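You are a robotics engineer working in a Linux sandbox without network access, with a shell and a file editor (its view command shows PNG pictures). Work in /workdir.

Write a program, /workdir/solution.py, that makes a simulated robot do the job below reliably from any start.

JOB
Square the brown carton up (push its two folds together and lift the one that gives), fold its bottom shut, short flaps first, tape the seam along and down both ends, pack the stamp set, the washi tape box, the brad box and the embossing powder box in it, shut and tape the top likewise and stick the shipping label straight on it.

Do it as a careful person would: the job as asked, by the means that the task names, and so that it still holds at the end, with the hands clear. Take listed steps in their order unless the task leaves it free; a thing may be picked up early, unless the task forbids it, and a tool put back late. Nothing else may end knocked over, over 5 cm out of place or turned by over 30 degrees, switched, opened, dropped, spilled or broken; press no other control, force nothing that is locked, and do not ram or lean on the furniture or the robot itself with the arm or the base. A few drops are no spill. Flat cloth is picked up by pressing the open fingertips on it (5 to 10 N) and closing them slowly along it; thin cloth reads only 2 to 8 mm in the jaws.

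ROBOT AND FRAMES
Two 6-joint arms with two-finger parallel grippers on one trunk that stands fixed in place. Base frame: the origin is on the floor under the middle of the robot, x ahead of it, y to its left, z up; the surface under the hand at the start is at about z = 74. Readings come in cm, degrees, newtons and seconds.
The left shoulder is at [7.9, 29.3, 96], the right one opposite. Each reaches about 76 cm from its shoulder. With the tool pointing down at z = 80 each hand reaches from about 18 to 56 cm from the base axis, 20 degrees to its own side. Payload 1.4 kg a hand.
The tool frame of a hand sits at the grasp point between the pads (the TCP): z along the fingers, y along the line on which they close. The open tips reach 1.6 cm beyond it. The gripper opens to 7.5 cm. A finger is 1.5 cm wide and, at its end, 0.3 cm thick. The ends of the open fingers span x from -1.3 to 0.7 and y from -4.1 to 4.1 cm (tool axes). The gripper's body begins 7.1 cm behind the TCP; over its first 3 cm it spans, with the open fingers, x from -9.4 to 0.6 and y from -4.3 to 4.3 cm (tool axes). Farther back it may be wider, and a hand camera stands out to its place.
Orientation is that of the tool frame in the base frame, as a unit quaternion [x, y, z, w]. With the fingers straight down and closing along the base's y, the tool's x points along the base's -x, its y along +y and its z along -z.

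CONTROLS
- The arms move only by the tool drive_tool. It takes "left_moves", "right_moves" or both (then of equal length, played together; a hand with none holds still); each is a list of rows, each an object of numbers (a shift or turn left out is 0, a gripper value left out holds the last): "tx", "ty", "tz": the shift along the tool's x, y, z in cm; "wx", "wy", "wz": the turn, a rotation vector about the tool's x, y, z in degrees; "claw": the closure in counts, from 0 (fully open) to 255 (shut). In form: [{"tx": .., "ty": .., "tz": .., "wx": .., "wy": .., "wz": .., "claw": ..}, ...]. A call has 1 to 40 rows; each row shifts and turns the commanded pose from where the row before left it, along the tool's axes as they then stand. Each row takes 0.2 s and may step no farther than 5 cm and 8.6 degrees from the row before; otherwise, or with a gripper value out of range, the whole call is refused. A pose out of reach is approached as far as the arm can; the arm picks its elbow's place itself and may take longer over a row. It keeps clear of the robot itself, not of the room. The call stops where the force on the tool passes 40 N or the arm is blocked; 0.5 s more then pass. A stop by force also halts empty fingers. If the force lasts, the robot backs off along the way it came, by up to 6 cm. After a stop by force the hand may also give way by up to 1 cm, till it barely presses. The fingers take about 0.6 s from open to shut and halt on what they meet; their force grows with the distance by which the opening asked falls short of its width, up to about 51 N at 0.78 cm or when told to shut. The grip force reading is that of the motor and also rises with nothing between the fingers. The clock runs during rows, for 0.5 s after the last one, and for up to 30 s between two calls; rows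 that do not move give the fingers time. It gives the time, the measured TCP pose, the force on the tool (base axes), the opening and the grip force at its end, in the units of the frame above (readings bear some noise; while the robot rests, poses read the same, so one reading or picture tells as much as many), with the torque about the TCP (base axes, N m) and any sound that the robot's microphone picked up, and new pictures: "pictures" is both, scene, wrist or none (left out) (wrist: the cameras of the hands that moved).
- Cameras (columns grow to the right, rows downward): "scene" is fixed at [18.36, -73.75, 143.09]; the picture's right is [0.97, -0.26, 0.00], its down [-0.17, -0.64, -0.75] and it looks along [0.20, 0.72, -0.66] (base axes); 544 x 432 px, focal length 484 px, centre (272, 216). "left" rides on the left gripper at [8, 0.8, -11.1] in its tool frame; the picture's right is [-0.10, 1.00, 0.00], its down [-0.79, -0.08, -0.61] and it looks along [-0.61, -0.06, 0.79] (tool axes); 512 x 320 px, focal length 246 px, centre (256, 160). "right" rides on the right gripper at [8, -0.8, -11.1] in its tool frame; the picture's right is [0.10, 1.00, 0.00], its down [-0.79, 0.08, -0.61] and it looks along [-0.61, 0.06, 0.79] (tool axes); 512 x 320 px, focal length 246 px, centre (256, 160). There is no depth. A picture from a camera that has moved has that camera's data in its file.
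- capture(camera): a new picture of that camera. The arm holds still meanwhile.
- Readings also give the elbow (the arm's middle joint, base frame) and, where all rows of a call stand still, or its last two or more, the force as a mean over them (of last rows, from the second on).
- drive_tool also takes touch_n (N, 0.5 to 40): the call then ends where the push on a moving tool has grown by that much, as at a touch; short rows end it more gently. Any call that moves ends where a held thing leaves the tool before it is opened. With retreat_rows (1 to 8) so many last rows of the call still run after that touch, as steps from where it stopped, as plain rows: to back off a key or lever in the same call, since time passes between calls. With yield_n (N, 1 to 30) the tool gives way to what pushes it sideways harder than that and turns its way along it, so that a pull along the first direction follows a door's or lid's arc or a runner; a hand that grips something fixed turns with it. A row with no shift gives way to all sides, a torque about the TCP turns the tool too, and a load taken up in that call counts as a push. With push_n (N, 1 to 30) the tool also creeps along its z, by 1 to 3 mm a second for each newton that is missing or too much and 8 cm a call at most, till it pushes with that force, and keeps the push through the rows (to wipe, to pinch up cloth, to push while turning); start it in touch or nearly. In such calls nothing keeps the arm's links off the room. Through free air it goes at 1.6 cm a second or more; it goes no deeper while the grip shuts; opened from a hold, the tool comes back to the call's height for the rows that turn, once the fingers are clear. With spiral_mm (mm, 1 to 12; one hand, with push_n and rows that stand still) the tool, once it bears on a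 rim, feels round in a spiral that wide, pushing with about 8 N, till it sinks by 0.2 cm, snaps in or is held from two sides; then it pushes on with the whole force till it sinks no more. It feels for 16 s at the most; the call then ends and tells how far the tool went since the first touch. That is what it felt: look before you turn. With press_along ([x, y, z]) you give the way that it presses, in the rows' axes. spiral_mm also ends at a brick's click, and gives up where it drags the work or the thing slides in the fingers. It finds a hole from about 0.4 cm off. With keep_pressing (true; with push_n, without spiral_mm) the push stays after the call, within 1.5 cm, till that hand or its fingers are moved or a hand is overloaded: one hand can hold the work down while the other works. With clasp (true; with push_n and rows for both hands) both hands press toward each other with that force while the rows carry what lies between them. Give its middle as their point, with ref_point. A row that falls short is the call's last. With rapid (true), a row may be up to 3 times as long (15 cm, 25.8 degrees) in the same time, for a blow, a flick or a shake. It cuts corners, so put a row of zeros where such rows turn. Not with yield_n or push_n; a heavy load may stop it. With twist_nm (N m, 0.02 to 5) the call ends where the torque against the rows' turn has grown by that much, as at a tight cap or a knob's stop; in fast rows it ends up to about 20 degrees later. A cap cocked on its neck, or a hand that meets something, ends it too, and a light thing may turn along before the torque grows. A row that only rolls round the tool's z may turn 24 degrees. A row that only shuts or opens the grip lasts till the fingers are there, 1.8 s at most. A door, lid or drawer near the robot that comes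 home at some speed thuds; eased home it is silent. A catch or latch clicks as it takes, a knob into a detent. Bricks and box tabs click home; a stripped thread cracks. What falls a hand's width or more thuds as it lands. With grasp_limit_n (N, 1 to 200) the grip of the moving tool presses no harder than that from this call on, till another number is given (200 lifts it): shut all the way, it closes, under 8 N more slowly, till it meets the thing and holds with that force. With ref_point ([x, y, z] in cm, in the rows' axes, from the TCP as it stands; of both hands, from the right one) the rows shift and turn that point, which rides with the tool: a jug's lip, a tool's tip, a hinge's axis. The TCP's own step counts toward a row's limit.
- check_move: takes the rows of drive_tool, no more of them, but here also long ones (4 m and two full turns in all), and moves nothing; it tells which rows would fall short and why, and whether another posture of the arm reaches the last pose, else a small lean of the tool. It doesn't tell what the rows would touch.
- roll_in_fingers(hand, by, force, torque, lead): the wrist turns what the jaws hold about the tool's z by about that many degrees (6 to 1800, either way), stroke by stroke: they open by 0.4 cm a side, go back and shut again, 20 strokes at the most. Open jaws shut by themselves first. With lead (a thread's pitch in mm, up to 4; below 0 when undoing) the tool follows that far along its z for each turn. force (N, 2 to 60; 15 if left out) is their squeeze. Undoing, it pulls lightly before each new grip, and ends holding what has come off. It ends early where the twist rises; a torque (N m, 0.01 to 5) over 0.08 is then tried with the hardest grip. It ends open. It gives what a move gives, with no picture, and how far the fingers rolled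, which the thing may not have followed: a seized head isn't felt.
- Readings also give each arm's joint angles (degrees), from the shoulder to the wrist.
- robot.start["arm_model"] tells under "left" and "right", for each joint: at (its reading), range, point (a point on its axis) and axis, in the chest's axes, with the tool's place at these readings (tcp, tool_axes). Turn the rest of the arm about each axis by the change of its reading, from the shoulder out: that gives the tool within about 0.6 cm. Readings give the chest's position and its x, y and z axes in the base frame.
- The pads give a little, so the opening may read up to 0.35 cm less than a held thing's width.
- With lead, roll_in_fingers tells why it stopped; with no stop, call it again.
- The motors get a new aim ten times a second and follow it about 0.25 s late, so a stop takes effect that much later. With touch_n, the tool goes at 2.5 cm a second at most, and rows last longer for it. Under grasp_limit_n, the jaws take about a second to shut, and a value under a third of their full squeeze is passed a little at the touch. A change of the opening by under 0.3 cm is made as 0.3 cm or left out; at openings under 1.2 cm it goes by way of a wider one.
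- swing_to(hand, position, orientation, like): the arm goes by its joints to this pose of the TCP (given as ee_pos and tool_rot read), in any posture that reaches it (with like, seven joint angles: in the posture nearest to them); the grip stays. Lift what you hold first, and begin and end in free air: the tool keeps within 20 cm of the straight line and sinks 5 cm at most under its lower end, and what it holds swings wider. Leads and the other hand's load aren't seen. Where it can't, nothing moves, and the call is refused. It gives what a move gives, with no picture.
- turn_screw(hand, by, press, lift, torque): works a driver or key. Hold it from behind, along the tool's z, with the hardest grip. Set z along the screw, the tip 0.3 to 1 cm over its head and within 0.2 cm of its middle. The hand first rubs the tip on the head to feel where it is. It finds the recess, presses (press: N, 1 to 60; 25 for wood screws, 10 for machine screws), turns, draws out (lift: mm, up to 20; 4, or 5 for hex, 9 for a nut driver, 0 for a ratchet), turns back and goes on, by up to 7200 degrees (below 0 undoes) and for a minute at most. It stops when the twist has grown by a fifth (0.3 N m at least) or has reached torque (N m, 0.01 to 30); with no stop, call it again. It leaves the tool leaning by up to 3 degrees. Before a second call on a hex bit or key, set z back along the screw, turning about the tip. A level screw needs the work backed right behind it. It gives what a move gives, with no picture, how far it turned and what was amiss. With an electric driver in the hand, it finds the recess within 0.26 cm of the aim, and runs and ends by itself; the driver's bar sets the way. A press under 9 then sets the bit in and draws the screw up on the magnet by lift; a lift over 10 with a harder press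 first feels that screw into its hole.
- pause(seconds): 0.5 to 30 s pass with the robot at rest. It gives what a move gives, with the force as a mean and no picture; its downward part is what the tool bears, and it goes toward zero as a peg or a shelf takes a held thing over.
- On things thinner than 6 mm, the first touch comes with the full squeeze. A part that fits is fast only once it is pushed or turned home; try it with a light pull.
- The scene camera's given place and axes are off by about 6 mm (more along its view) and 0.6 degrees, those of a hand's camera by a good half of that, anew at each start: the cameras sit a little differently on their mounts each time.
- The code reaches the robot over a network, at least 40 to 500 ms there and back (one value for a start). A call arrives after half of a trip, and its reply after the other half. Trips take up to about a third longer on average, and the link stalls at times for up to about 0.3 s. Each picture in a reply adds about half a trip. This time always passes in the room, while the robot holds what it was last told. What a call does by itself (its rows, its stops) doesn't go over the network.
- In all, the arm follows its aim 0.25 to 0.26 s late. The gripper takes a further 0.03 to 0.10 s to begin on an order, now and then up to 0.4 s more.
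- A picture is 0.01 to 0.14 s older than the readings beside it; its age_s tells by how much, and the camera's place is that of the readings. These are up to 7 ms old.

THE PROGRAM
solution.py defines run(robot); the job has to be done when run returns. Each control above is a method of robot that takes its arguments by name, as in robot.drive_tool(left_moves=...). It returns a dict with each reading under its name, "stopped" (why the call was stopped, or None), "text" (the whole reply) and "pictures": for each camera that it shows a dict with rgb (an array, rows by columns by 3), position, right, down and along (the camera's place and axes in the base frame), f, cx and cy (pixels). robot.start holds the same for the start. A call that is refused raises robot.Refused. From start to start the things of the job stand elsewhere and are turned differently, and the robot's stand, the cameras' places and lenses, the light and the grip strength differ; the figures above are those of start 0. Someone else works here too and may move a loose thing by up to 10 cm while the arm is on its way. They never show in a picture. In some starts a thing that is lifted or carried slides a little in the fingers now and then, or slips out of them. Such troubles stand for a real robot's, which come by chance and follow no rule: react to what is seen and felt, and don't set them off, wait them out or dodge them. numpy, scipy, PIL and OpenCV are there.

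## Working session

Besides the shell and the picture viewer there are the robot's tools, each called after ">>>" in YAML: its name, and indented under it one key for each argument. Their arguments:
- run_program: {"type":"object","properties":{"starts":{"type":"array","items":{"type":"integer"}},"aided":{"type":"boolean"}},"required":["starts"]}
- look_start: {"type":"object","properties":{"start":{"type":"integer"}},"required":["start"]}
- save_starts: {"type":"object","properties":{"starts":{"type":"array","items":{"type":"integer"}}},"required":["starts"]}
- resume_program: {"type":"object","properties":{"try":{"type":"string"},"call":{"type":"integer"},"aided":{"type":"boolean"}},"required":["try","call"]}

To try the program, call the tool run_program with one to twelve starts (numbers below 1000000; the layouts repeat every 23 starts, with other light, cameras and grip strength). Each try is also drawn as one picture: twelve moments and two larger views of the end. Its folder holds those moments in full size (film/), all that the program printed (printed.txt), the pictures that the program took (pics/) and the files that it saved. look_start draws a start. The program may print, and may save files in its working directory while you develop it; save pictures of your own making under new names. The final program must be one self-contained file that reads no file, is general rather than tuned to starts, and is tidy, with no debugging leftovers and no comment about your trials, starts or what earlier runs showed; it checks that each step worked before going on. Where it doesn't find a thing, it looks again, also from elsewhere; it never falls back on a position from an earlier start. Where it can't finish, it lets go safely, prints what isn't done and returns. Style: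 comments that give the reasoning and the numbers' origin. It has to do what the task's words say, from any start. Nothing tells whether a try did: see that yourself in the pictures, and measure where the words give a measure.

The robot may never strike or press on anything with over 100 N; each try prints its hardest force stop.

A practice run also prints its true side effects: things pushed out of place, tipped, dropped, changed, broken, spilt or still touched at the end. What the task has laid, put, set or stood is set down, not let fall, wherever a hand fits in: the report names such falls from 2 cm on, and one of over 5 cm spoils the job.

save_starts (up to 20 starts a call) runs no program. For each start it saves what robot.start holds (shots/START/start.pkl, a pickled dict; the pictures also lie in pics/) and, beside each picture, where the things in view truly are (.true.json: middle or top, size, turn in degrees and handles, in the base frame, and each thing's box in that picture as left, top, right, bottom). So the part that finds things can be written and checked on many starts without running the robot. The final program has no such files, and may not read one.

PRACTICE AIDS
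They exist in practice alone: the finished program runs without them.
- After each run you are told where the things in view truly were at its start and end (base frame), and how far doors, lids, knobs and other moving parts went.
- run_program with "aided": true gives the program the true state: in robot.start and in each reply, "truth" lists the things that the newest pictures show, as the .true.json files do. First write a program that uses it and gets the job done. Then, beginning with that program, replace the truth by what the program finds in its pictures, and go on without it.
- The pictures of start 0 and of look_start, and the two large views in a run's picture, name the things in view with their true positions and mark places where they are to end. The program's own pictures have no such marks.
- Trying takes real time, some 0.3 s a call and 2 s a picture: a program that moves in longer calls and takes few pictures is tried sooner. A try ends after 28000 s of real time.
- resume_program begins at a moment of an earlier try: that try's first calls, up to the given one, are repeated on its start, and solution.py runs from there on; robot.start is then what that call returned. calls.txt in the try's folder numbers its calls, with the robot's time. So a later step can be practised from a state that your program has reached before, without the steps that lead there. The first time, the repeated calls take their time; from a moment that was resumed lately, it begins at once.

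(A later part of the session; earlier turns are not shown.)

```bash
cd /workdir && cat src/e_bench.py
```

```text
# --------------------------------------------------------------- the workplace

CAMERA, CAMERA_RAY = V(8, 0, -11.1), unit(V(-0.37, 0, 0.976))  # the ray passes clear of the shut fingers
SPOTS = np.array([(x, y, TABLE + 2) for x in range(22, 72, 4) for y in range(-58, 30, 4)], float)  # the hands' reach
# How far each part of the calibration may be off, from the robot's description.
ARM_SPREAD = V(1, 1.5, 1.5, 4, 2, 2, 1, 1.5, 0.5, 2, 0.5, 0.7, 0.2, 0.2, 0.2, 0.2, 0.2, 0.1)
SCENE_SPREAD = V(0.5, 0.5, 0.5, 0.8, 0.8, 0.8)


def in_view(aim, points):
    """Which points a hand's camera would show, well inside the picture and beside the shut fingers."""
    p, R = aim.pose()
    d = ((points - p) @ R - CAMERA) @ frame(V(-0.61, 0, 0.79), Y)
    u, v = 246 * d[:, :2].T / np.maximum(d[:, 2], 1)
    return (np.abs(u) < 230) & (-140 < v) & (v < 90) & (np.abs(u) > 48 + 0.8 * v) & (d[:, 2] < 62)


def showing(views, points, count):
    """So many of the views, those that have the most of the points in them."""
    return sorted(views, key=lambda view: -view.sees(view.project(points)).sum())[:count]


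class SceneCamera:
    side = "scene"

    def __init__(self):
        self.error = np.zeros(6)


class Bench(Body):
    """The robot together with what it knows of the table and the things on it."""

    def __init__(self, robot):
        super().__init__(robot)
        self.scene, self.things, self.carton = SceneCamera(), make_things(), None
        self.gun, self.label = self.things["tape gun"], self.things["label"]
        self.table = Box((75, 0, TABLE - 5), np.eye(3), (120, 200, 10))
        self.near_edge, self.fixtures = None, []
        self.watched = []  # pictures of the carton taken since it was last touched
        self.doubts = []  # the other shapes in which a step that went wrong may have left it
        self.put_back = None  # how to get rid of what a hand holds
        self.rng = np.random.default_rng(1)
        self.parking = {arm: self.parking_place(arm, robot.start["pictures"]["scene"]["position"]) for arm in self.arms}

    def obstacles(self, *but):
        solids = [thing for thing in (*self.things.values(), self.carton) if thing and thing.p is not None]
        return [self.table] + self.fixtures + [box for thing in solids if thing not in but for box in thing.boxes()]

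    def go(self, aims, claws=None, but=(), pace=1.0):
        self.travel(aims, self.obstacles(*but), claws, pace)

    def park(self, *arms, claws=None):
        self.go({arm: self.parking[arm] for arm in arms}, claws)

    def parking_place(self, arm, eye):
        """A place beside the table's middle where the arm hides little from the scene camera."""
        rays = np.linspace(eye, SPOTS[SPOTS[:, 1] > -45], 40)

        def hides(aim):
            balls = arm.balls(arm.joints(aim)[0])[-34:]
            return (cdist(rays.reshape(-1, 3), balls[:, :3]) < balls[:, 3] + 1.5).reshape(40, -1).any(0).sum()

        turns = [Rz(arm.sign * angle) for angle in range(15, 130, 15)]
        return min((Aim(shoulder(arm.sign) + R @ V(23, 0, -2), R @ DOWN) for R in turns), key=hides)

    def look(self, *cameras):
        return [View(self.robot.capture(camera=c.side)["pictures"][c.side], c, self.arms) for c in cameras]

    def viewpoints(self, arm, target, near, far, lean, count, toward=-Z):
        """Reachable free aims from which the hand's camera sees the target, with their joint angles."""
        boxes, found, carton = self.obstacles(), [], self.carton
        aimed_at = [carton] if carton and Box(carton.p, carton.R, (WIDTH, LENGTH, HEIGHT)).distance(target) < 2.5 else []
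        blinds = [box for box in self.obstacles(*aimed_at) if box.distance(target) > 2]
        to_ray, other = frame(CAMERA_RAY, X).T, self.other(arm).balls(cargo=np.zeros((0, 4)))
        for _ in range(60 * count):
            ray = unit(toward + lean * np.cross(toward, self.rng.normal(size=3)))
            eye = target - self.rng.uniform(near, far) * ray
            aim = Aim(eye, frame(ray, self.rng.normal(size=3)) @ to_ray, CAMERA)
            if arm.margin(aim) > 8:
                q, line = arm.joints(aim)[0], np.c_[np.linspace(target, eye, 30), np.zeros(30)]
                if self.room({arm: q}, boxes) > 4.5 and min(clearance(line, blinds) - 1, separation(line, other) - 3) > 0:
                    found.append((aim, q))
                    if len(found) == count:
                        break
        return found

    def peer(self, arm, points, near=30, far=48, toward=-Z, lean=0.4):
        """A picture of as many of the points as can be, from a viewpoint that is quick to reach."""
        choice = self.viewpoints(arm, points.mean(0), near, far, lean, 30, toward)
        if not choice:
            return []
        self.go({arm: max(choice, key=lambda c: 400 * in_view(c[0], points).mean() - norm(c[1] - arm.q))[0]})
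        return self.look(arm)

    def scan(self):
        """Pictures that go over the whole table, piece by piece."""
        left = SPOTS
        for _ in range(8):
            choice = [(in_view(aim, left), arm, aim) for spot in self.rng.choice(left, 6) for arm in self.arms
                      if arm.sign * spot[1] > -18 for aim, _ in self.viewpoints(arm, spot, 36, 56, 0.4, 4)]
            if not choice or len(left) < 8:
                return
            seen, arm, aim = max(choice, key=lambda c: c[0].sum())
            self.go({arm: aim})
            yield self.look(arm)
            self.park(arm)
            left = left[~seen]

    # ------------------------------------------------------------ calibration

    def adjust(self, views, within):
        """Fit both arms, the cameras and the things' places to all the pictures at once."""
        things = list(self.things.values())
        owners = [*self.arms, self.scene]
        sights = [(k, *sight) for k, thing in enumerate(things) for sight in sights_of(thing, views, within)]
        spread = np.r_[ARM_SPREAD, ARM_SPREAD, SCENE_SPREAD]

        def misfits(x):
            errors = dict(zip(owners, np.split(x[:42], [18, 36])))
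            eyes = {view: view.pose(errors[view.owner]) for view in views}
            poses = [thing.on_table(y) for thing, y in zip(things, x[42:].reshape(-1, 3))]
            off = [s.misfit(poses[k][0] + points @ poses[k][1].T, eyes[s.view]) for k, s, points in sights]
            return np.concatenate(off + [2 * x[:42] / spread])  # the spokes of a patch err together

        x = np.concatenate([owner.error for owner in owners] + [thing.place() for thing in things])
        x = least_squares(misfits, x, ftol=1e-4, max_nfev=25).x
        for owner, error in zip(owners, np.split(x[:42], [18, 36])):
            owner.error = error
        for thing, y in zip(things, x[42:].reshape(-1, 3)):
            thing.p, thing.R = thing.on_table(y)
        for view in views:
            view.update()
        for arm in self.arms:
            arm.aim = Aim(*arm.pose(), at=O)
        return {owner: sum(agreement([(s, points)], things[k].p, things[k].R) for k, s, points in sights
                           if s.view.owner is owner) for owner in owners}

    def discover(self, views):
        """A first place for each thing not yet found, from whichever single picture shows it best."""
        for thing in self.things.values():
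            if thing.p is None:
                tries = [locate(thing, [view], self.plausible(thing)) for view in views]
                share, x = max(tries, key=lambda t: t[0])
                if share > 0.6 * len(thing.parts):
                    thing.p, thing.R = thing.on_table(x)

    def plausible(self, thing):
        """The test of a spot: within the arms' reach, and not on the gun, whose tape is orange too."""
        def test(spot):
            gun = thing is not self.gun and self.gun.p is not None and self.gun.boxes()
            return 14 < spot[0] < 95 and abs(spot[1]) < 72 and not (gun and clearance(V(*spot, 0)[None], gun) < 2)
        return test

    def survey(self):
        """Find everything, and learn where the hands truly are: their readings are some cm off."""
        # Until the things are found, the table's far part and a layer on all of it count as taken.
        self.fixtures = [Box((80, 0, 85), np.eye(3), (40, 200, 36)), Box((75, 0, 79), np.eye(3), (120, 200, 6))]
        views = [View(self.robot.start["pictures"][c.side], c, self.arms) for c in (self.scene, *self.arms)]
        self.park(*self.arms, claws=dict.fromkeys(self.arms, 0))
        views += self.look(self.scene)
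        for more in itertools.chain([[]], self.scan()):
            views += more
            self.discover(views)
            if all(thing.p is not None for thing in self.things.values()):
                break
        self.park(*self.arms)
        missing = [thing.name for thing in self.things.values() if thing.p is None]
        if missing:
            raise Trouble("cannot see the " + " or the ".join(missing))
        self.adjust(views, 9)
        marks = np.array([thing.p for thing in self.things.values()])
        for arm in self.arms:
            points = [c for c in self.viewpoints(arm, marks[:4].mean(0), 28, 55, 0.55, 200) if in_view(c[0], marks).sum() > 2]
            if arm is self.right:
                points += self.viewpoints(arm, self.gun.p, 30, 45, 0.4, 6)
            chosen = [(None, arm.q)]
            while len(chosen) < 13:  # postures as unlike as can be, the wrist's roll counting less
                chosen.append(max(points, key=lambda a: min(norm((a[1] - q) * V(1, 1, 1, 1, 1.3, 0.5)) for _, q in chosen)))
            chosen.pop(0)
            while chosen:
                aim, _ = chosen.pop(int(np.argmin([norm(q - arm.q) for _, q in chosen])))
                self.go({arm: aim})
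                views += self.look(arm)
            self.park(arm)
        self.adjust(views, 8)
        if min(self.adjust(views, 2.5)[arm] for arm in self.arms) < 15:
            raise Trouble("the hand cameras do not agree on where the things are")
        self.find_near_edge(views)
        self.find_flat_carton(views)
        self.find_leaflet(views)

    def find_flat_carton(self, views):
        """It lies with its bottom flaps toward the robot, somewhere between the arms."""
        flat = Carton(O, Ry(-90), 2).placed((42, -18), 0)
        flat = match_carton(flat, showing(views, flat.balls()[:, :3], 5), 22, 45)[0]
        self.carton, _, share = match_carton(flat, showing(views, flat.balls()[:, :3], 5), 2, 6)
        if share < 0.25:
            self.carton = flat
            self.watch_carton(*self.arms)

    def find_near_edge(self, views):
        """The table's edge is the strongest line across, short of all that stands on it."""
        nearest = min(box.corners()[:, 0].min() for thing in self.things.values() for box in thing.boxes())
        xs = np.arange(nearest - 12, nearest, 0.2)
        lines = np.array([cut_up(V(x, -40, TABLE), 52 * Y) for x in xs])
        scores = sum(view.along(view.ridges(4), lines)[0].sum(1) for view in showing(views, lines[:, :, 0], 8))
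        self.near_edge = xs[np.argmax(scores)] if scores.max() > 30 else nearest - 1

    def find_leaflet(self, views):
        """An A3 sheet leans on a stand behind the carton; if it is not made out, the far part stays taken."""
        foot, across, up = V(62, -18, TABLE), 42 * Y, V(14.6, 0, 26.5)
        a = foot - across / 2
        pieces = np.array(cut_up(a, across) + cut_up(a + up, across) + cut_up(a, up) + cut_up(a + across, up))
        views = showing(views, pieces[:, 0], 6)
        shift, angle, score, count = match_edges(views, [pieces] * len(views), foot, 20, 6)
        self.note("leaflet", foot + shift, angle, score / max(count, 40))
        self.fixtures = self.fixtures[:1]
        if score > 0.25 * max(count, 40):
            self.fixtures = [Box(foot + shift + Rz(angle) @ (share * up + 10 * X), Rz(angle), (21, 43, 3.4))
                             for share in np.linspace(0.06, 0.95, 8)]

    # ------------------------------------------------------------- looking again

    def update(self, thing, views):
        """Take the thing's place from the pictures, if they show it."""
        test = self.plausible(thing)
        for radius in (4, 16, 200):
            share, x = locate(thing, views, lambda spot: test(spot) and norm((spot - thing.p)[:2]) < radius + 4)
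            if share > 0.55 * len(thing.parts):
                thing.p, thing.R = thing.on_table(x)
                return True
        return False

    def watch(self, thing, arm):
        """Look at a thing from near by; if it is not there, look for it all over the table."""
        for views in itertools.chain([self.peer(arm, thing.p[None], 24, 38) + self.look(self.scene)], self.scan()):
            if self.update(thing, views):
                return
        raise Trouble("cannot find the " + thing.name)

    def confirm(self, thing, arm):
        """A last look with the hand that is about to take it, which also cancels that hand's own error."""
        sights = sights_of(thing, self.look(arm), 2)
        x = fit_pose(sights, thing.on_table, thing.place(), V(1, 1, 4))
        self.note("confirm", thing, x - thing.place(), agreement(sights, *thing.on_table(x)))
        if agreement(sights, *thing.on_table(x)) < 0.25:
            raise Trouble("the %s is not where it was" % thing.name)
        thing.p, thing.R = thing.on_table(x)

    def watch_carton(self, *arms, views=()):
        """Look at the carton with the scene camera and these hands, till its place and its flaps are sure."""
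        for attempt in range(4):
            if attempt or not views:
                views = sum((self.peer(arm, self.carton.corners(), 30 + 4 * attempt, 48) for arm in arms), [])
            views = views + self.look(self.scene)
            near = match_carton(self.carton, views, 2, 8)
            wide = max((match_carton(shape, views, 13 + 3 * attempt, 40) for shape in (self.carton, *self.doubts)),
                       key=lambda fit: fit[1])
            carton, _, share = wide if wide[1] > 1.15 * near[1] else near
            self.note("watch", carton, share, carton.flaps[0])
            if share > 0.24 - 0.02 * attempt:
                self.carton, self.doubts, self.watched = carton, [], views
                return views
        raise Trouble("cannot make out the carton")

    def know_carton(self):
        """The pictures of the carton as it stands now."""
        return self.watched or self.watch_carton(*self.arms)

    def check_carton(self):
        """A last look from the hands' places before they touch it: someone may have moved it."""
        views = self.look(self.scene, *self.arms)
        near, wide = (match_carton(self.carton, views, *span) for span in ((0.9, 3), (11, 24)))
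        self.note("check", near[0], near[2], wide[1] / near[1])
        if wide[2] > 0.2 and wide[1] > 1.35 * near[1]:
            raise Trouble("the carton is not where it was")

    def note(self, *a):
        pass

    # ------------------------------------------------------------------ planning

    def rate(self, arm, aims, boxes, touched=(), width=0):
        """Above 0 if the aims are in reach and clear of the boxes, up to 4 if amply so.

        Only the fingertips may come near the `touched` boxes.
        """
        margin, gap = min(arm.margin(aim) for aim in aims), 2.0
        if margin < 2:
            return margin - 12
        for aim in aims:
            q = arm.joints(aim)[0]
            balls = arm.balls(q, width)
            gap = min(gap, clearance(balls, boxes) - 0.3, clearance(balls[TIP_BALLS:], touched) * 2,
                      clearance(np.vstack([balls, arm.balls(q, width, False)]), STAND) - 0.6)
            if gap < 0:
                return max(gap, -9)
        return gap + min(margin - 2, 12, 12 * gap) / 6

    def apart(self, aims, widths=None):
        return self.room({arm: arm.joints(aim)[0] for arm, aim in aims.items()}, [], widths or dict.fromkeys(aims, 0))

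    def seize(self, arm, thing, aim, opening, width):
        """Grip a thing that is so wide; aim(place) is where the hand goes for it."""
        self.go({arm: backed(aim(thing.place()), 10)}, {arm: opening})
        self.confirm(thing, arm)
        self.move({arm: backed(aim(thing.place()), 3)})
        self.settle(arm)
        self.move({arm: aim(thing.place())}, step=1)
        self.settle(arm)
        self.grip({arm: 0})
        self.note("seize", thing, arm.width, arm.point() - arm.aim.p)
        if not width - 0.7 < arm.width < width + 0.5:
            self.let_go(arm, opening)
            raise Trouble("missed the " + thing.name)

    def let_go(self, arm, opening):
        arm.load, arm.cargo, self.put_back = None, arm.cargo[:0], None
        self.grip({arm: opening})
        self.move({arm: backed(arm.aim, 6)})

    def back_off(self, arm):
        """Stop pressing and draw the fingers out into free air, by the way that has the most room."""
        for _ in range(3):
            p, R = arm.pose()
            ways = [Aim(p + back * R[:, 2] + up * Z, R, O) for back, up in ((-5, 3), (-5, 0), (0, 5), (-2, 2), (-2, 0))]
            with contextlib.suppress(Stopped):
                self.move({arm: max(ways, key=lambda aim: self.rate(arm, [aim], self.obstacles(), (), arm.width))}, step=1.2)
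            if clearance(arm.balls(), self.obstacles()) > 2.5:
                return

    def recover(self):
        """After a step went wrong: hands clear and empty, and nothing about the carton taken for granted."""
        self.watched = []
        self.move({arm: Aim(*arm.pose(), O) for arm in self.arms})
        for arm in self.arms:
            if clearance(arm.balls(), self.obstacles()) < 3:
                self.back_off(arm)
        if self.put_back:
            self.put_back()
        self.park(*self.arms)

    def retry(self, step, times=4):
        """Run a step, which begins by seeing how things stand, again if it goes wrong."""
        for attempt in range(times):
            try:
                if attempt:
                    self.recover()
                return step()
            except Trouble as trouble:
                if attempt == times - 1:
                    raise
                print("Trying again:", trouble)


def backed(aim, by):
    """The aim drawn back along the fingers."""
    return aim.moved(-by * aim.R[:, 2])


@contextlib.contextmanager
def as_if_holding(arm, cargo):
    before, arm.cargo = arm.cargo, cargo
    yield
    arm.cargo = before


def best(options, rate, enough=3.6):
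    """The first option that rates well enough, else the best one; with its rating."""
    found = (None, -math.inf)
    for option in options:
        rating = rate(option)
        if rating > found[1]:
            found = (option, rating)
        if rating >= enough:
            break
    return found
```

```bash
cd /workdir && cat src/f_carton.py
```

```text
# ------------------------------------------------------------------ the carton

END = LENGTH / 2 + CARD  # from the carton's middle to the outside of a short wall
KEPT = 0.55  # the share of a bend that a crease keeps
WRIST_TURN = 70  # of a quarter turn the hands make so much; the table does the rest as the carton lands on an edge


def blend(a, b, share):
    """The carton part of the way from one place on the table to another."""
    return a.placed(a.p + share * (b.p - a.p), heading(a.R) + share * wrap(heading(b.R) - heading(a.R)))


class CartonWork(Bench):
    def both(self, aim, *keys):
        return {arm: [aim(arm, *key) for key in keys] for arm in self.arms}

    def begin(self, aim, hover, near, outcomes=(), claws=None):
        """Bring both hands up to the carton and see that it has stayed put; it may be left in any of the outcomes."""
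        self.go({arm: aim(arm, *hover) for arm in self.arms}, claws or dict.fromkeys(self.arms, 0))
        self.check_carton()
        self.watched, self.doubts = [], list(outcomes)
        self.move(self.both(aim, near))
        self.settle(*self.arms)

    def places(self, carton, yaws, near):
        """The carton at each free place on the table, those near the given spot and of the first yaws first."""
        def cost(place):
            return math.hypot(1.3 * (place[0] - near[0]), place[1] - near[1]) + 1.5 * yaws.index(place[2])

        boxes = self.obstacles(self.carton)[1:] + STAND
        shapes = {yaw: carton.placed(O, yaw).balls() for yaw in yaws}
        for x, y, yaw in sorted(itertools.product(np.arange(28, 56, 2.0), np.arange(-36, 4, 2.0), yaws), key=cost):
            balls = shapes[yaw] + (x, y, 0, 0)
            if x > self.near_edge + 8 + abs(yaw) / 15 and clearance(balls, boxes) > 1.2:
                yield carton.placed((x, y), yaw)

    # ------------------------------------------------------------------ squaring

    def fold_aim(self, arm, carton, way, shear, force=0.0, rise=0.0, lean=0.0, down=0.0, gap=0.0):
        """A fingertip's edge on a fold, with the front wall risen about its right crease.

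        The walls only part if the push is level with the creases. So the fingers lean outward, and the
        right ones are opened till the inner tip is 0.84 cm up when the outer one stands on the table.
        """
        offset, pitch = way
        G = Rz(heading(carton.R))
        e, d = G[:, 0], -G[:, 1]
        foot = V(*carton.p[:2], TABLE + CARD) + (LENGTH - WIDTH * cos(carton.shear)) / 2 * d
        left = foot + LENGTH * (sin(rise) * Z - cos(rise) * d)
        right = foot + WIDTH * (sin(shear - rise) * Z + cos(shear - rise) * d)
        tilt = 30 if arm is self.left else -25
        R = frame(np.tan(np.radians(tilt)) * d + np.tan(np.radians(pitch)) * e - Z, -e)
        at = V(0.4 if pitch else -0.3, -arm.sign * (self.fold_width(arm, pitch) / 2 + 0.3), 1.6)
        push = arm.sign * force * unit(right - left)
        if arm is self.left:
            return Aim(left + offset * e - gap * d, turn(-lean * e) @ R, at, push * (1, 1, not down) - down * Z)
        return Aim(right + offset * e + gap * d, R, at, push - down * Z * (shear < 5))

    def fold_width(self, arm, pitch):
        return 0 if arm is self.left else 1.4 + pitch**2 / 3000

    def plan_folds(self, carton, states):
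        """For each hand, where along its fold it has room in these states of the carton."""
        ways, ratings = {}, []
        for arm in self.arms:
            def rate(way):
                aims = [self.fold_aim(arm, carton, way, *state) for state in states]
                return self.rate(arm, aims + [backed(aims[0], 7)], self.obstacles(self.carton)[1:], (),
                                 self.fold_width(arm, way[1]))

            ways[arm], rating = best(itertools.product((0, 1.5, -1.5, 3, -3), (0, 10, 20, 30)), rate, 2.6)
            ratings.append(rating)
        return ways, min(ratings)

    def plan_squaring(self, carton):
        shear = carton.shear
        states = [(shear, 0, 0, 0, 0, 0.7), (shear, 15 if shear < 20 else 2), (90,), (125, 0, 24, 12), (156, 0, 43, 12)]
        return self.plan_folds(carton, states)

    def drag_aim(self, arm, flat, way, force=0.0):
        along, pitch = way
        p = V(*flat.p[:2], TABLE + 1.1) + Rz(heading(flat.R)) @ V(along, 11 * arm.sign, 0)
        out = Rz(math.degrees(math.atan2(*(p - shoulder(arm.sign))[1::-1])))
        return Aim(p, out @ Ry(-pitch) @ DOWN, TIP, -force * Z)

    def drag(self, goal):
        """Pull the flat carton along under two fingertips, which grip it better than the table does."""
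        flat, ways = self.carton, {}
        for arm in self.arms:
            ways[arm], rating = best(itertools.product((0, -3, -8), (10, 25, 40, 55)), lambda way: self.rate(
                arm, [self.drag_aim(arm, place, way).moved(up * Z) for place in (flat, goal) for up in (0.5, 7)],
                self.obstacles(self.carton)[1:]), 3)

        def aim(arm, share, up, force=0):
            aim = self.drag_aim(arm, blend(flat, goal, share), ways[arm], force)
            return aim.moved(up * Z, aim.push)

        self.begin(aim, (0, 7), (0, 1.5))
        self.move(self.both(aim, (0, 0), (0, 0, 3.5)), step=0.7)
        self.move(self.both(aim, (0.5, 0, 3.5), (1.1, 0, 3.5), (1, 0)), step=0.8)
        self.carton = goal
        self.move(self.both(aim, (1, 7)))

    def square_up(self):
        """Open the carton, from a place where both hands have room, till it stands square by itself."""
        for _ in range(7):
            self.measure_shear(self.know_carton())
            if self.carton.shear > 80:
                return
            if self.carton.shear < 20 and self.plan_squaring(self.carton)[1] < 1:
                spots = self.places(self.carton, (0, -10, 10, -20), V(38, -18))
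                goal, rating = best(itertools.islice(spots, 60), lambda flat: self.plan_squaring(flat)[1], 2.2)
                if rating > self.plan_squaring(self.carton)[1] + 0.5:
                    self.drag(goal)
                    continue
            self.square()
        raise Trouble("the carton does not stay square")

    def square(self):
        """Push the folds together, lift the right one, and bend the walls past square as they spring back."""
        carton = self.carton
        ways, rating = self.plan_squaring(carton)
        if rating < -0.5:
            raise Trouble("no room at the carton's folds")

        def aim(arm, *state, up=0):
            aim = self.fold_aim(arm, carton, ways[arm], *state)
            return aim.moved(up * Z, aim.push)

        def start(arm, up, down=0):
            return aim(arm, carton.shear, 0, 0, 0, down, 0.7, up=up)

        self.begin(start, (8,), (1,), map(carton.sheared, (2, 25, 50, 70, 87)), {arm: self.fold_width(arm, ways[arm][1]) for arm in self.arms})
        self.move(self.both(start, (0, 4)), step=0.5)
        self.note("touch", *[arm.point() - arm.aim.p for arm in self.arms])
        if carton.shear < 20:
            self.move(self.both(aim, (2, 5, 0, 0, 4), (2, 15, 0, 0, 4)), step=0.4)
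            self.move(self.both(aim, (12, 15, 0, 0, 4)), step=0.5)
            self.note("lift", *[arm.point() - arm.aim.p for arm in self.arms])
            if norm(self.left.point() - self.right.point()) < norm(self.left.aim.p - self.right.aim.p) - 2.5:
                raise Trouble("a fingertip slipped off the fold")
        # The toggle needs less and less force as it opens.
        rising = [(shear, force, 0, 0, 3) for shear, force in ((20, 12), (30, 9), (45, 6), (60, 4), (72, 2))]
        self.move(self.both(aim, *[s for s in rising if s[0] > carton.shear], (88, 2, 2, 12)), step=1.2)
        self.note("up", *[arm.point() - arm.aim.p for arm in self.arms])
        # The creases keep about 0.6 of their greatest bend, and more the longer it lasts.
        self.move(self.both(aim, *[(s, 1.5, 2 + 0.6 * (s - 88), 12) for s in np.linspace(100, 156, 5)]), step=1.2)
        self.note("over", *[arm.point() - arm.aim.p for arm in self.arms])
        self.pause(8)
        self.move(self.both(aim, *[(s, 1, 2 + 0.6 * (s - 100), 12) for s in np.linspace(144, 100, 4)],
                            (92, 0, 0, 12), (84, 0, 0, 12, 0, 1.2)), step=1.2)
        self.carton = carton.sheared(87)
        self.move({arm: arm.aim.moved(carton.R @ V(5, 3 * arm.sign, 0)) for arm in self.arms})

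    def measure_shear(self, views):
        shears = np.arange(-15, 16, 3) + self.carton.shear if self.carton.shear > 20 else (2,)
        fits = [match_carton(self.carton.sheared(shear), views, 1.8, 3) for shear in shears]
        self.carton = max(fits, key=lambda fit: fit[1])[0]
        self.note("shear", self.carton, [round(fit[1]) for fit in fits])

    # ------------------------------------------------------------------ carrying

    @staticmethod
    def clamp_aim(arm, way, p, yaw, tumble, gap=0.0, force=0.0, down=0.0):
        """The flat back of the shut fingers on a short wall; their edges would slip."""
        lean, pitch, up = way
        G = Rz(yaw)
        return Aim(p + G @ Ry(tumble) @ V(0, 0, up) + G @ V(0, arm.sign * (END + gap), 0),
                   G @ Ry(min(tumble, WRIST_TURN) - pitch) @ Rx(-arm.sign * lean) @ DOWN, V(0, -0.3 * arm.sign, 1.6),
                   -arm.sign * force * G[:, 1] - down * Z)

    @staticmethod
    def carry_path(start, goal, tumble):
        """Middle, yaw and tumble on the way. To tumble, its corners need the middle 15.5 cm up."""
        a, b = heading(start.R), heading(goal.R)
        if not tumble:
            return [(start.p + share * (goal.p - start.p) + up * Z, a + share * (b - a), 0)
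                    for share, up in ((0, 0), (0, 1), (0.33, 1), (0.67, 1), (1, 1), (1, 0.4), (1, 0))]
        corners = (goal.corners() - goal.p) @ Rz(b)
        edge = corners[np.argmin(corners @ Ry(WRIST_TURN - 90)[2])]
        landing = [(goal.p + Rz(b) @ (edge - Ry(angle - 90) @ edge), b, angle) for angle in (WRIST_TURN, 80, 90)]
        return [(start.p, a, 0), (start.p + 3 * Z, a, 0)] + [
            (V(*(start.p + share * (landing[0][0] - start.p))[:2], TABLE + 15.5), a + share * (b - a), share * WRIST_TURN)
            for share in (0.2, 0.6, 1)] + landing

    def plan_carry(self, start, goal, tumble):
        path, boxes, ways, ratings = self.carry_path(start, goal, tumble), self.obstacles(self.carton), {}, []
        shape = start.balls()
        shape[:, :3] = (shape[:, :3] - start.p) @ Rz(path[0][1])
        swept = np.vstack([np.c_[p + shape[:, :3] @ (Rz(yaw) @ Ry(over)).T, shape[:, 3]] for p, yaw, over in path[2:-1]])
        ratings.append(4 * clearance(swept, boxes[1:] + STAND))
        pitches = (65, 55, 75, 45, 85) if tumble else (15, 0, 30, 45, -15, 60)
        for arm in self.arms:
            def rate(way):
                aims = [self.clamp_aim(arm, way, *key) for key in (path[-1] + (0, 7), path[0] + (2,), path[4], path[-1] + (2,))]
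                return self.rate(arm, aims + [backed(aims[1], 5), backed(aims[3], 5)], boxes)

            if min(ratings) < 0:
                break
            ways[arm], rating = best([(lean, p, up) for up in (0, 2.5) for lean in (38, 47, 30, 56) for p in pitches], rate, 2.6)
            ratings.append(rating)
        return ways, min(ratings)

    def carry(self, goal, tumble=0):
        """Clamp the carton between the hands and set it down as the goal, tumbled about its length."""
        ways, rating = self.plan_carry(self.carton, goal, tumble)
        if len(ways) < 2 or rating < -0.5:
            raise Trouble("no room to take the carton between the hands")
        path = self.carry_path(self.carton, goal, tumble)

        def aim(arm, key, gap, force=0, down=0, back=0):
            aim = self.clamp_aim(arm, ways[arm], *key, gap, force, down)
            return backed(aim, back) if back else aim

        self.begin(aim, (path[0], 2, 0, 0, 5), (path[0], 2), (self.carton, goal))
        self.move(self.both(aim, (path[0], 0), (path[0], 0, 7)), step=0.6)
        span = norm(self.left.point() - self.right.point())
        self.note("clamp", span, list(ways.values()), *[arm.point() - arm.aim.p for arm in self.arms])
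        if abs(span - 2 * END) > 2.5:
            raise Trouble("the hands did not meet the carton's ends")
        self.move(self.both(aim, *[(key, 0, 7) for key in path[1:-2]]), step=1.2, swing=4)
        self.note("carried")
        self.move(self.both(aim, (path[-2], 0, 7, 1), (path[-1], 0, 7, 1.5), (path[-1], 0), (path[-1], 2.5)), step=0.6)
        self.carton = goal
        self.move(self.both(aim, (path[-1], 2.5, 0, 0, 5)))

    def bring(self, rate, yaws, near):
        """Have the carton at a place that rates well for what comes next."""
        for _ in range(3):
            self.know_carton()
            here = rate(self.carton)
            if here > 1:
                return

            def worth(goal):
                rating = rate(goal)
                return min(rating, self.plan_carry(self.carton, goal, 0)[1] + 1) if rating > max(here, 0) else rating

            goal, rating = best(itertools.islice(self.places(self.carton, yaws, near), 250), worth, 2)
            self.note("bring", here, goal, rating)
            if rating < max(here + 0.5, 0):
                break
            self.carry(goal)
        self.know_carton()
        if rate(self.carton) < -0.3:
            raise Trouble("no place for the carton where the hands have room")

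    def plan_tumble(self, carton, tries):
        goals = self.places(carton.moved(O, carton.R @ Ry(90)), (round(heading(carton.R)), -5), carton.p)
        return best(itertools.islice(goals, tries), lambda goal: self.plan_carry(carton, goal, 90)[1], 2)

    def upend(self):
        """Quarter turns about its length, the upper side away from the robot, till the end in hand is up."""
        for _ in range(6):
            self.know_carton()
            if self.carton.R[2, 2] > 0.9:
                return
            self.bring(lambda carton: self.plan_tumble(carton, 2)[1], (-5, -15, 5), V(40, -14))
            self.carry(self.plan_tumble(self.carton, 12)[0] or self.carton, 90)
        raise Trouble("the carton does not stand on its end")

    # --------------------------------------------------------------------- flaps

    @staticmethod
    def flap_aim(arm, carton, way, angle, lever, force=0.0, gap=0.0):
        """A fingertip on the outer face of a flap that stands at this angle, so far from its crease.

        The left hand has the left short flap or the far long one, the right hand the opposite one.
        """
        short, offset, R = way
        out = arm.sign * (Y if short else X)
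        crease = out * (LENGTH if short else WIDTH) / 2 + offset * (X if short else Y) + (HEIGHT / 2 - 0.4 * short) * Z
        normal, reach = cos(angle) * out + sin(angle) * Z, cos(angle) * Z - sin(angle) * out
        return Aim(carton.p + carton.R @ (crease + lever * reach + (0.5 + gap) * normal), carton.R @ R @ DOWN,
                   TIP if short else V(0.4, 0, 1.6), -force * carton.R @ (normal + 0.14 * cos(angle) * reach))

    def plan_pair(self, carton, options, keys, walls=()):
        ways, ratings = {}, []
        boxes = self.obstacles(self.carton) + [carton.boxes()[k] for k in walls]
        for arm in self.arms:
            ways[arm], rating = best(options[arm], lambda way: self.rate(
                arm, [self.flap_aim(arm, carton, way, *key) for key in keys], boxes), 2.6)
            ratings.append(rating)
        gap = self.apart({arm: self.flap_aim(arm, carton, ways[arm], 90, 4.8) for arm in self.arms})
        return ways, min(*ratings, 2 * (gap - 1))

    def plan_shorts(self, carton, spread=0):
        """The backs of the fingers push, since their edges slip; 2.8 cm off the middle the hand fits between the long flaps."""
        options = {arm: [(True, -2.8, Ry(-pitch) @ Rx(-arm.sign * lean)) for lean in leans for pitch in (10, 22, 34)]
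                   for arm, leans in zip(self.arms, ((40, 50, 60), (30, 20, 12)))}
        return self.plan_pair(carton, options, ((-spread, 6.2, 0, 5), (-spread, 6, 3), (45, 5.3, 4), (95, 4.8, 4)), (4, 6))

    def plan_longs(self, carton):
        """The hands lean apart, but push at the same place along the seam, or the carton would spin."""
        turns = {self.left: [(out, along, roll) for along in (40, 52, 62) for out, roll in ((15, 90), (8, 50), (0, 0))],
                 self.right: [(15, along, roll) for roll in (90, 75, 60) for along in (40, 32, 50)]}

        def plan(y):
            options = {arm: [(False, y, Rx(-arm.sign * along) @ Ry(arm.sign * out) @ Rz(-arm.sign * roll))
                             for out, along, roll in turns[arm]] for arm in self.arms}
            return self.plan_pair(carton, options, ((0, 6.2, 0, 5), (0, 6, 5), (45, 5.3, 6), (90, 4.8, 7)))

        return best(map(plan, (0, 3, 5.5)), lambda plan: plan[1], 2.2)[0]

    def fold_pair(self, plan):
        """Fold two opposite flaps by turns: one push alone slides the carton, and of two equal ones only one gives.

        So one fingertip pushes near its flap's edge, while the other bears against its own near the crease.
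        """
        carton, (ways, rating) = self.carton, plan
        short = ways[self.left][0]
        if rating < -0.5:
            raise Trouble("the flaps are out of reach")
        self.note("ways", [rotvec(way[2]) for way in ways.values()], ways[self.left][1], rating)
        # A short crease gives at about 12 N cm, a long one at 25; a tip with force to spare would run off the edge.
        high, low, force, full = (5.1, 3, 2.3, 3.5) if short else (5.9, 3.3, 5, 5)
        across, rests = carton.R[:, int(short)], dict(zip(self.arms, np.minimum(carton.flaps[0, short::2], 40)))

        def aim(arm, *key):
            return self.flap_aim(arm, carton, ways[arm], *key)

        def rested(arm, lever, gap):
            return aim(arm, rests[arm], lever, 0, gap)

        def loaded(arm, share):
            """Where the flap stands once it bears so much of the load that it was last bent with."""
            return rests[arm] + 4 + share * max(0, rests[arm] * (1 / KEPT - 1))

        def reached(arm):
            """The flap's angle by the fingertip on it."""
            p = arm.point() - aim(arm, 0, 0, 0, -0.5).p
            if math.hypot(p @ across, p[2]) > FLAP + 0.1:
                raise Trouble("a fingertip slid off its flap")
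            self.note("pair", arm.side, math.degrees(math.atan2(-arm.sign * p @ across, p[2])) + 5, math.hypot(p @ across, p[2]), carton, carton.R.T @ (arm.point() - arm.aim.p))
            return math.degrees(math.atan2(-arm.sign * p @ across, p[2])) + 5

        self.begin(rested, (high, 5), (high, 1.5), [carton.folded(int(short), *pair) for pair in itertools.product((15, 50), repeat=2)])
        for arm, goal in ((self.right, 34), (self.left, 52), (self.right, 66), (self.left, 68)):
            stop, push, angle = self.other(arm), force, loaded(arm, 1)
            held = loaded(stop, 0.67)
            post = aim(stop, held, low, 1)

            def brace(angle, push):
                return post.moved(O, post.push * np.clip(push * cos(angle) / cos(held), 1.5, 1.4 * full))

            self.move({arm: [rested(arm, high, 0.5), rested(arm, high, 0), aim(arm, angle, high, 0.7 * push)],
                       stop: [rested(stop, low, 0.5), rested(stop, low, 0), brace(angle, 0.7 * push)]}, step=0.8)
            origin, angle = carton.p - stop.point() @ across * across, reached(arm)
            while angle < goal:
                self.move({arm: aim(arm, min(92, angle + 12), high - angle / 120, push), stop: brace(angle + 6, push)}, step=0.7)
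                carton.p = origin + stop.point() @ across * across  # if it slides, the bracing tip goes with it
                before, angle = angle, reached(arm)
                push += 0.7 * (angle < before + 5)
                if push > 2 * full:
                    raise Trouble("the flaps jam")
            rests[arm] = KEPT * angle
            self.move({arm: rested(arm, high - 0.4, 0.5), stop: rested(stop, low, 0.5)}, step=0.8)
        # From here on the pushes point down enough for the table to hold the carton.
        self.move(self.both(rested, (5.1, 0.5)), step=0.8)
        self.move(self.both(aim, (60, 5.1, 0.5 * full), (75, 5.1, full)), step=0.7)
        for push in full * V(1.3, 1.6, 2):
            self.move(self.both(aim, (90, 5.1, push)), step=0.7)
            self.note("flat")
            if min(reached(arm) for arm in self.arms) > 84:
                break
        else:
            raise Trouble("the flaps do not lie down")
        self.pause(1 if short else 8)
        self.move(self.both(aim, (90, 4.8, 3), (70, 5, 2), (45, 5, 0, 1), (25, 6.2, 0, 4)), step=1)
        carton.flaps[0, short::2] = 54

    @staticmethod
    def deep_aim(arm, carton, inward, up, out=0.0, down=0.0):
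        """A fingertip so far in from a short wall and above the rim, with room to go down inside.

        The left hand, which has far to reach, leans over the wall with the straight edge of its fingers.
        The right one stands upright across the carton; only high up can it lean, and there it must.
        """
        G, high = carton.R, np.clip((up + 1) / 6, 0, 1.5)
        if arm.sign > 0:
            x, R = -1.2, Rx(-np.clip(45 + 5 * up, 24, 45)) @ Rz(-90)
        else:
            x, R = -2.8, Ry(-22 * high) @ Rx(2 + 10 * high)
        return Aim(carton.p + G @ V(x, arm.sign * (LENGTH / 2 - inward), HEIGHT / 2 + up), G @ R @ DOWN,
                   V(0.2, 0, 1.6), G @ V(0, arm.sign * out, -down))

    def rate_deep(self, carton):
        return min(self.rate(arm, [self.deep_aim(arm, carton, *key) for key in ((3, 9), (4, 4), (4, 0.5), (2.4, -4.5))],
                             self.obstacles(self.carton)) for arm in self.arms)

    def bend_shorts(self, most, dwell):
        """A crease keeps about 0.6 of its greatest bend, so the short flaps are pushed far down inside."""
        carton = self.carton

        def aim(arm, *key):
            return self.deep_aim(arm, carton, *key)

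        lever = 5.4
        deepest = (lever * sin(most) - 0.5 * cos(most), lever * cos(most) + 0.5 * sin(most) - 0.4, -4 * cos(most), 4 * sin(most))
        self.begin(aim, (3, 9), (4, 4.5), [carton.folded(1, 60, 60)])
        self.move(self.both(aim, (4.5, 2.5, 0, 1), (4.5, 0.5, 0, 2), (4, -1.5, 0, 3), deepest), step=1)
        self.note("shorts", *[carton.R.T @ (arm.point() - arm.aim.p) for arm in self.arms])
        self.move(self.both(aim, (4, 0.5), (4, -1.5, 0, 2), deepest), step=1)
        self.pause(dwell)
        self.move(self.both(aim, (3.5, -1), (4, 4), (3, 9)), step=1.5)
        carton.flaps[0, 1::2], carton.shear = 88, 90

    def spread_shorts(self):
        """The hand with its camera is longer than the carton, so the short flaps have to lean out."""
        carton, ways = self.carton, self.plan_shorts(self.carton, 40)[0]

        def aim(arm, angle, lever, force=0, gap=0):
            return self.flap_aim(arm, carton, ways[arm], angle, lever, -force, -1 - gap)

        self.begin(aim, (0, 11, 0, 2), (0, 8.5, 0, 2), [carton.folded(1, 0, 0)])
        self.move(self.both(aim, (0, 5.5, 0, 2), (0, 5.5), *[(-angle, 5.5, 3) for angle in (10, 30, 50, 65)]), step=1)
        self.move(self.both(aim, (-35, 5.5), (-10, 8), (0, 11)), step=1.5)
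        carton.flaps[0, 1::2] = -26
```

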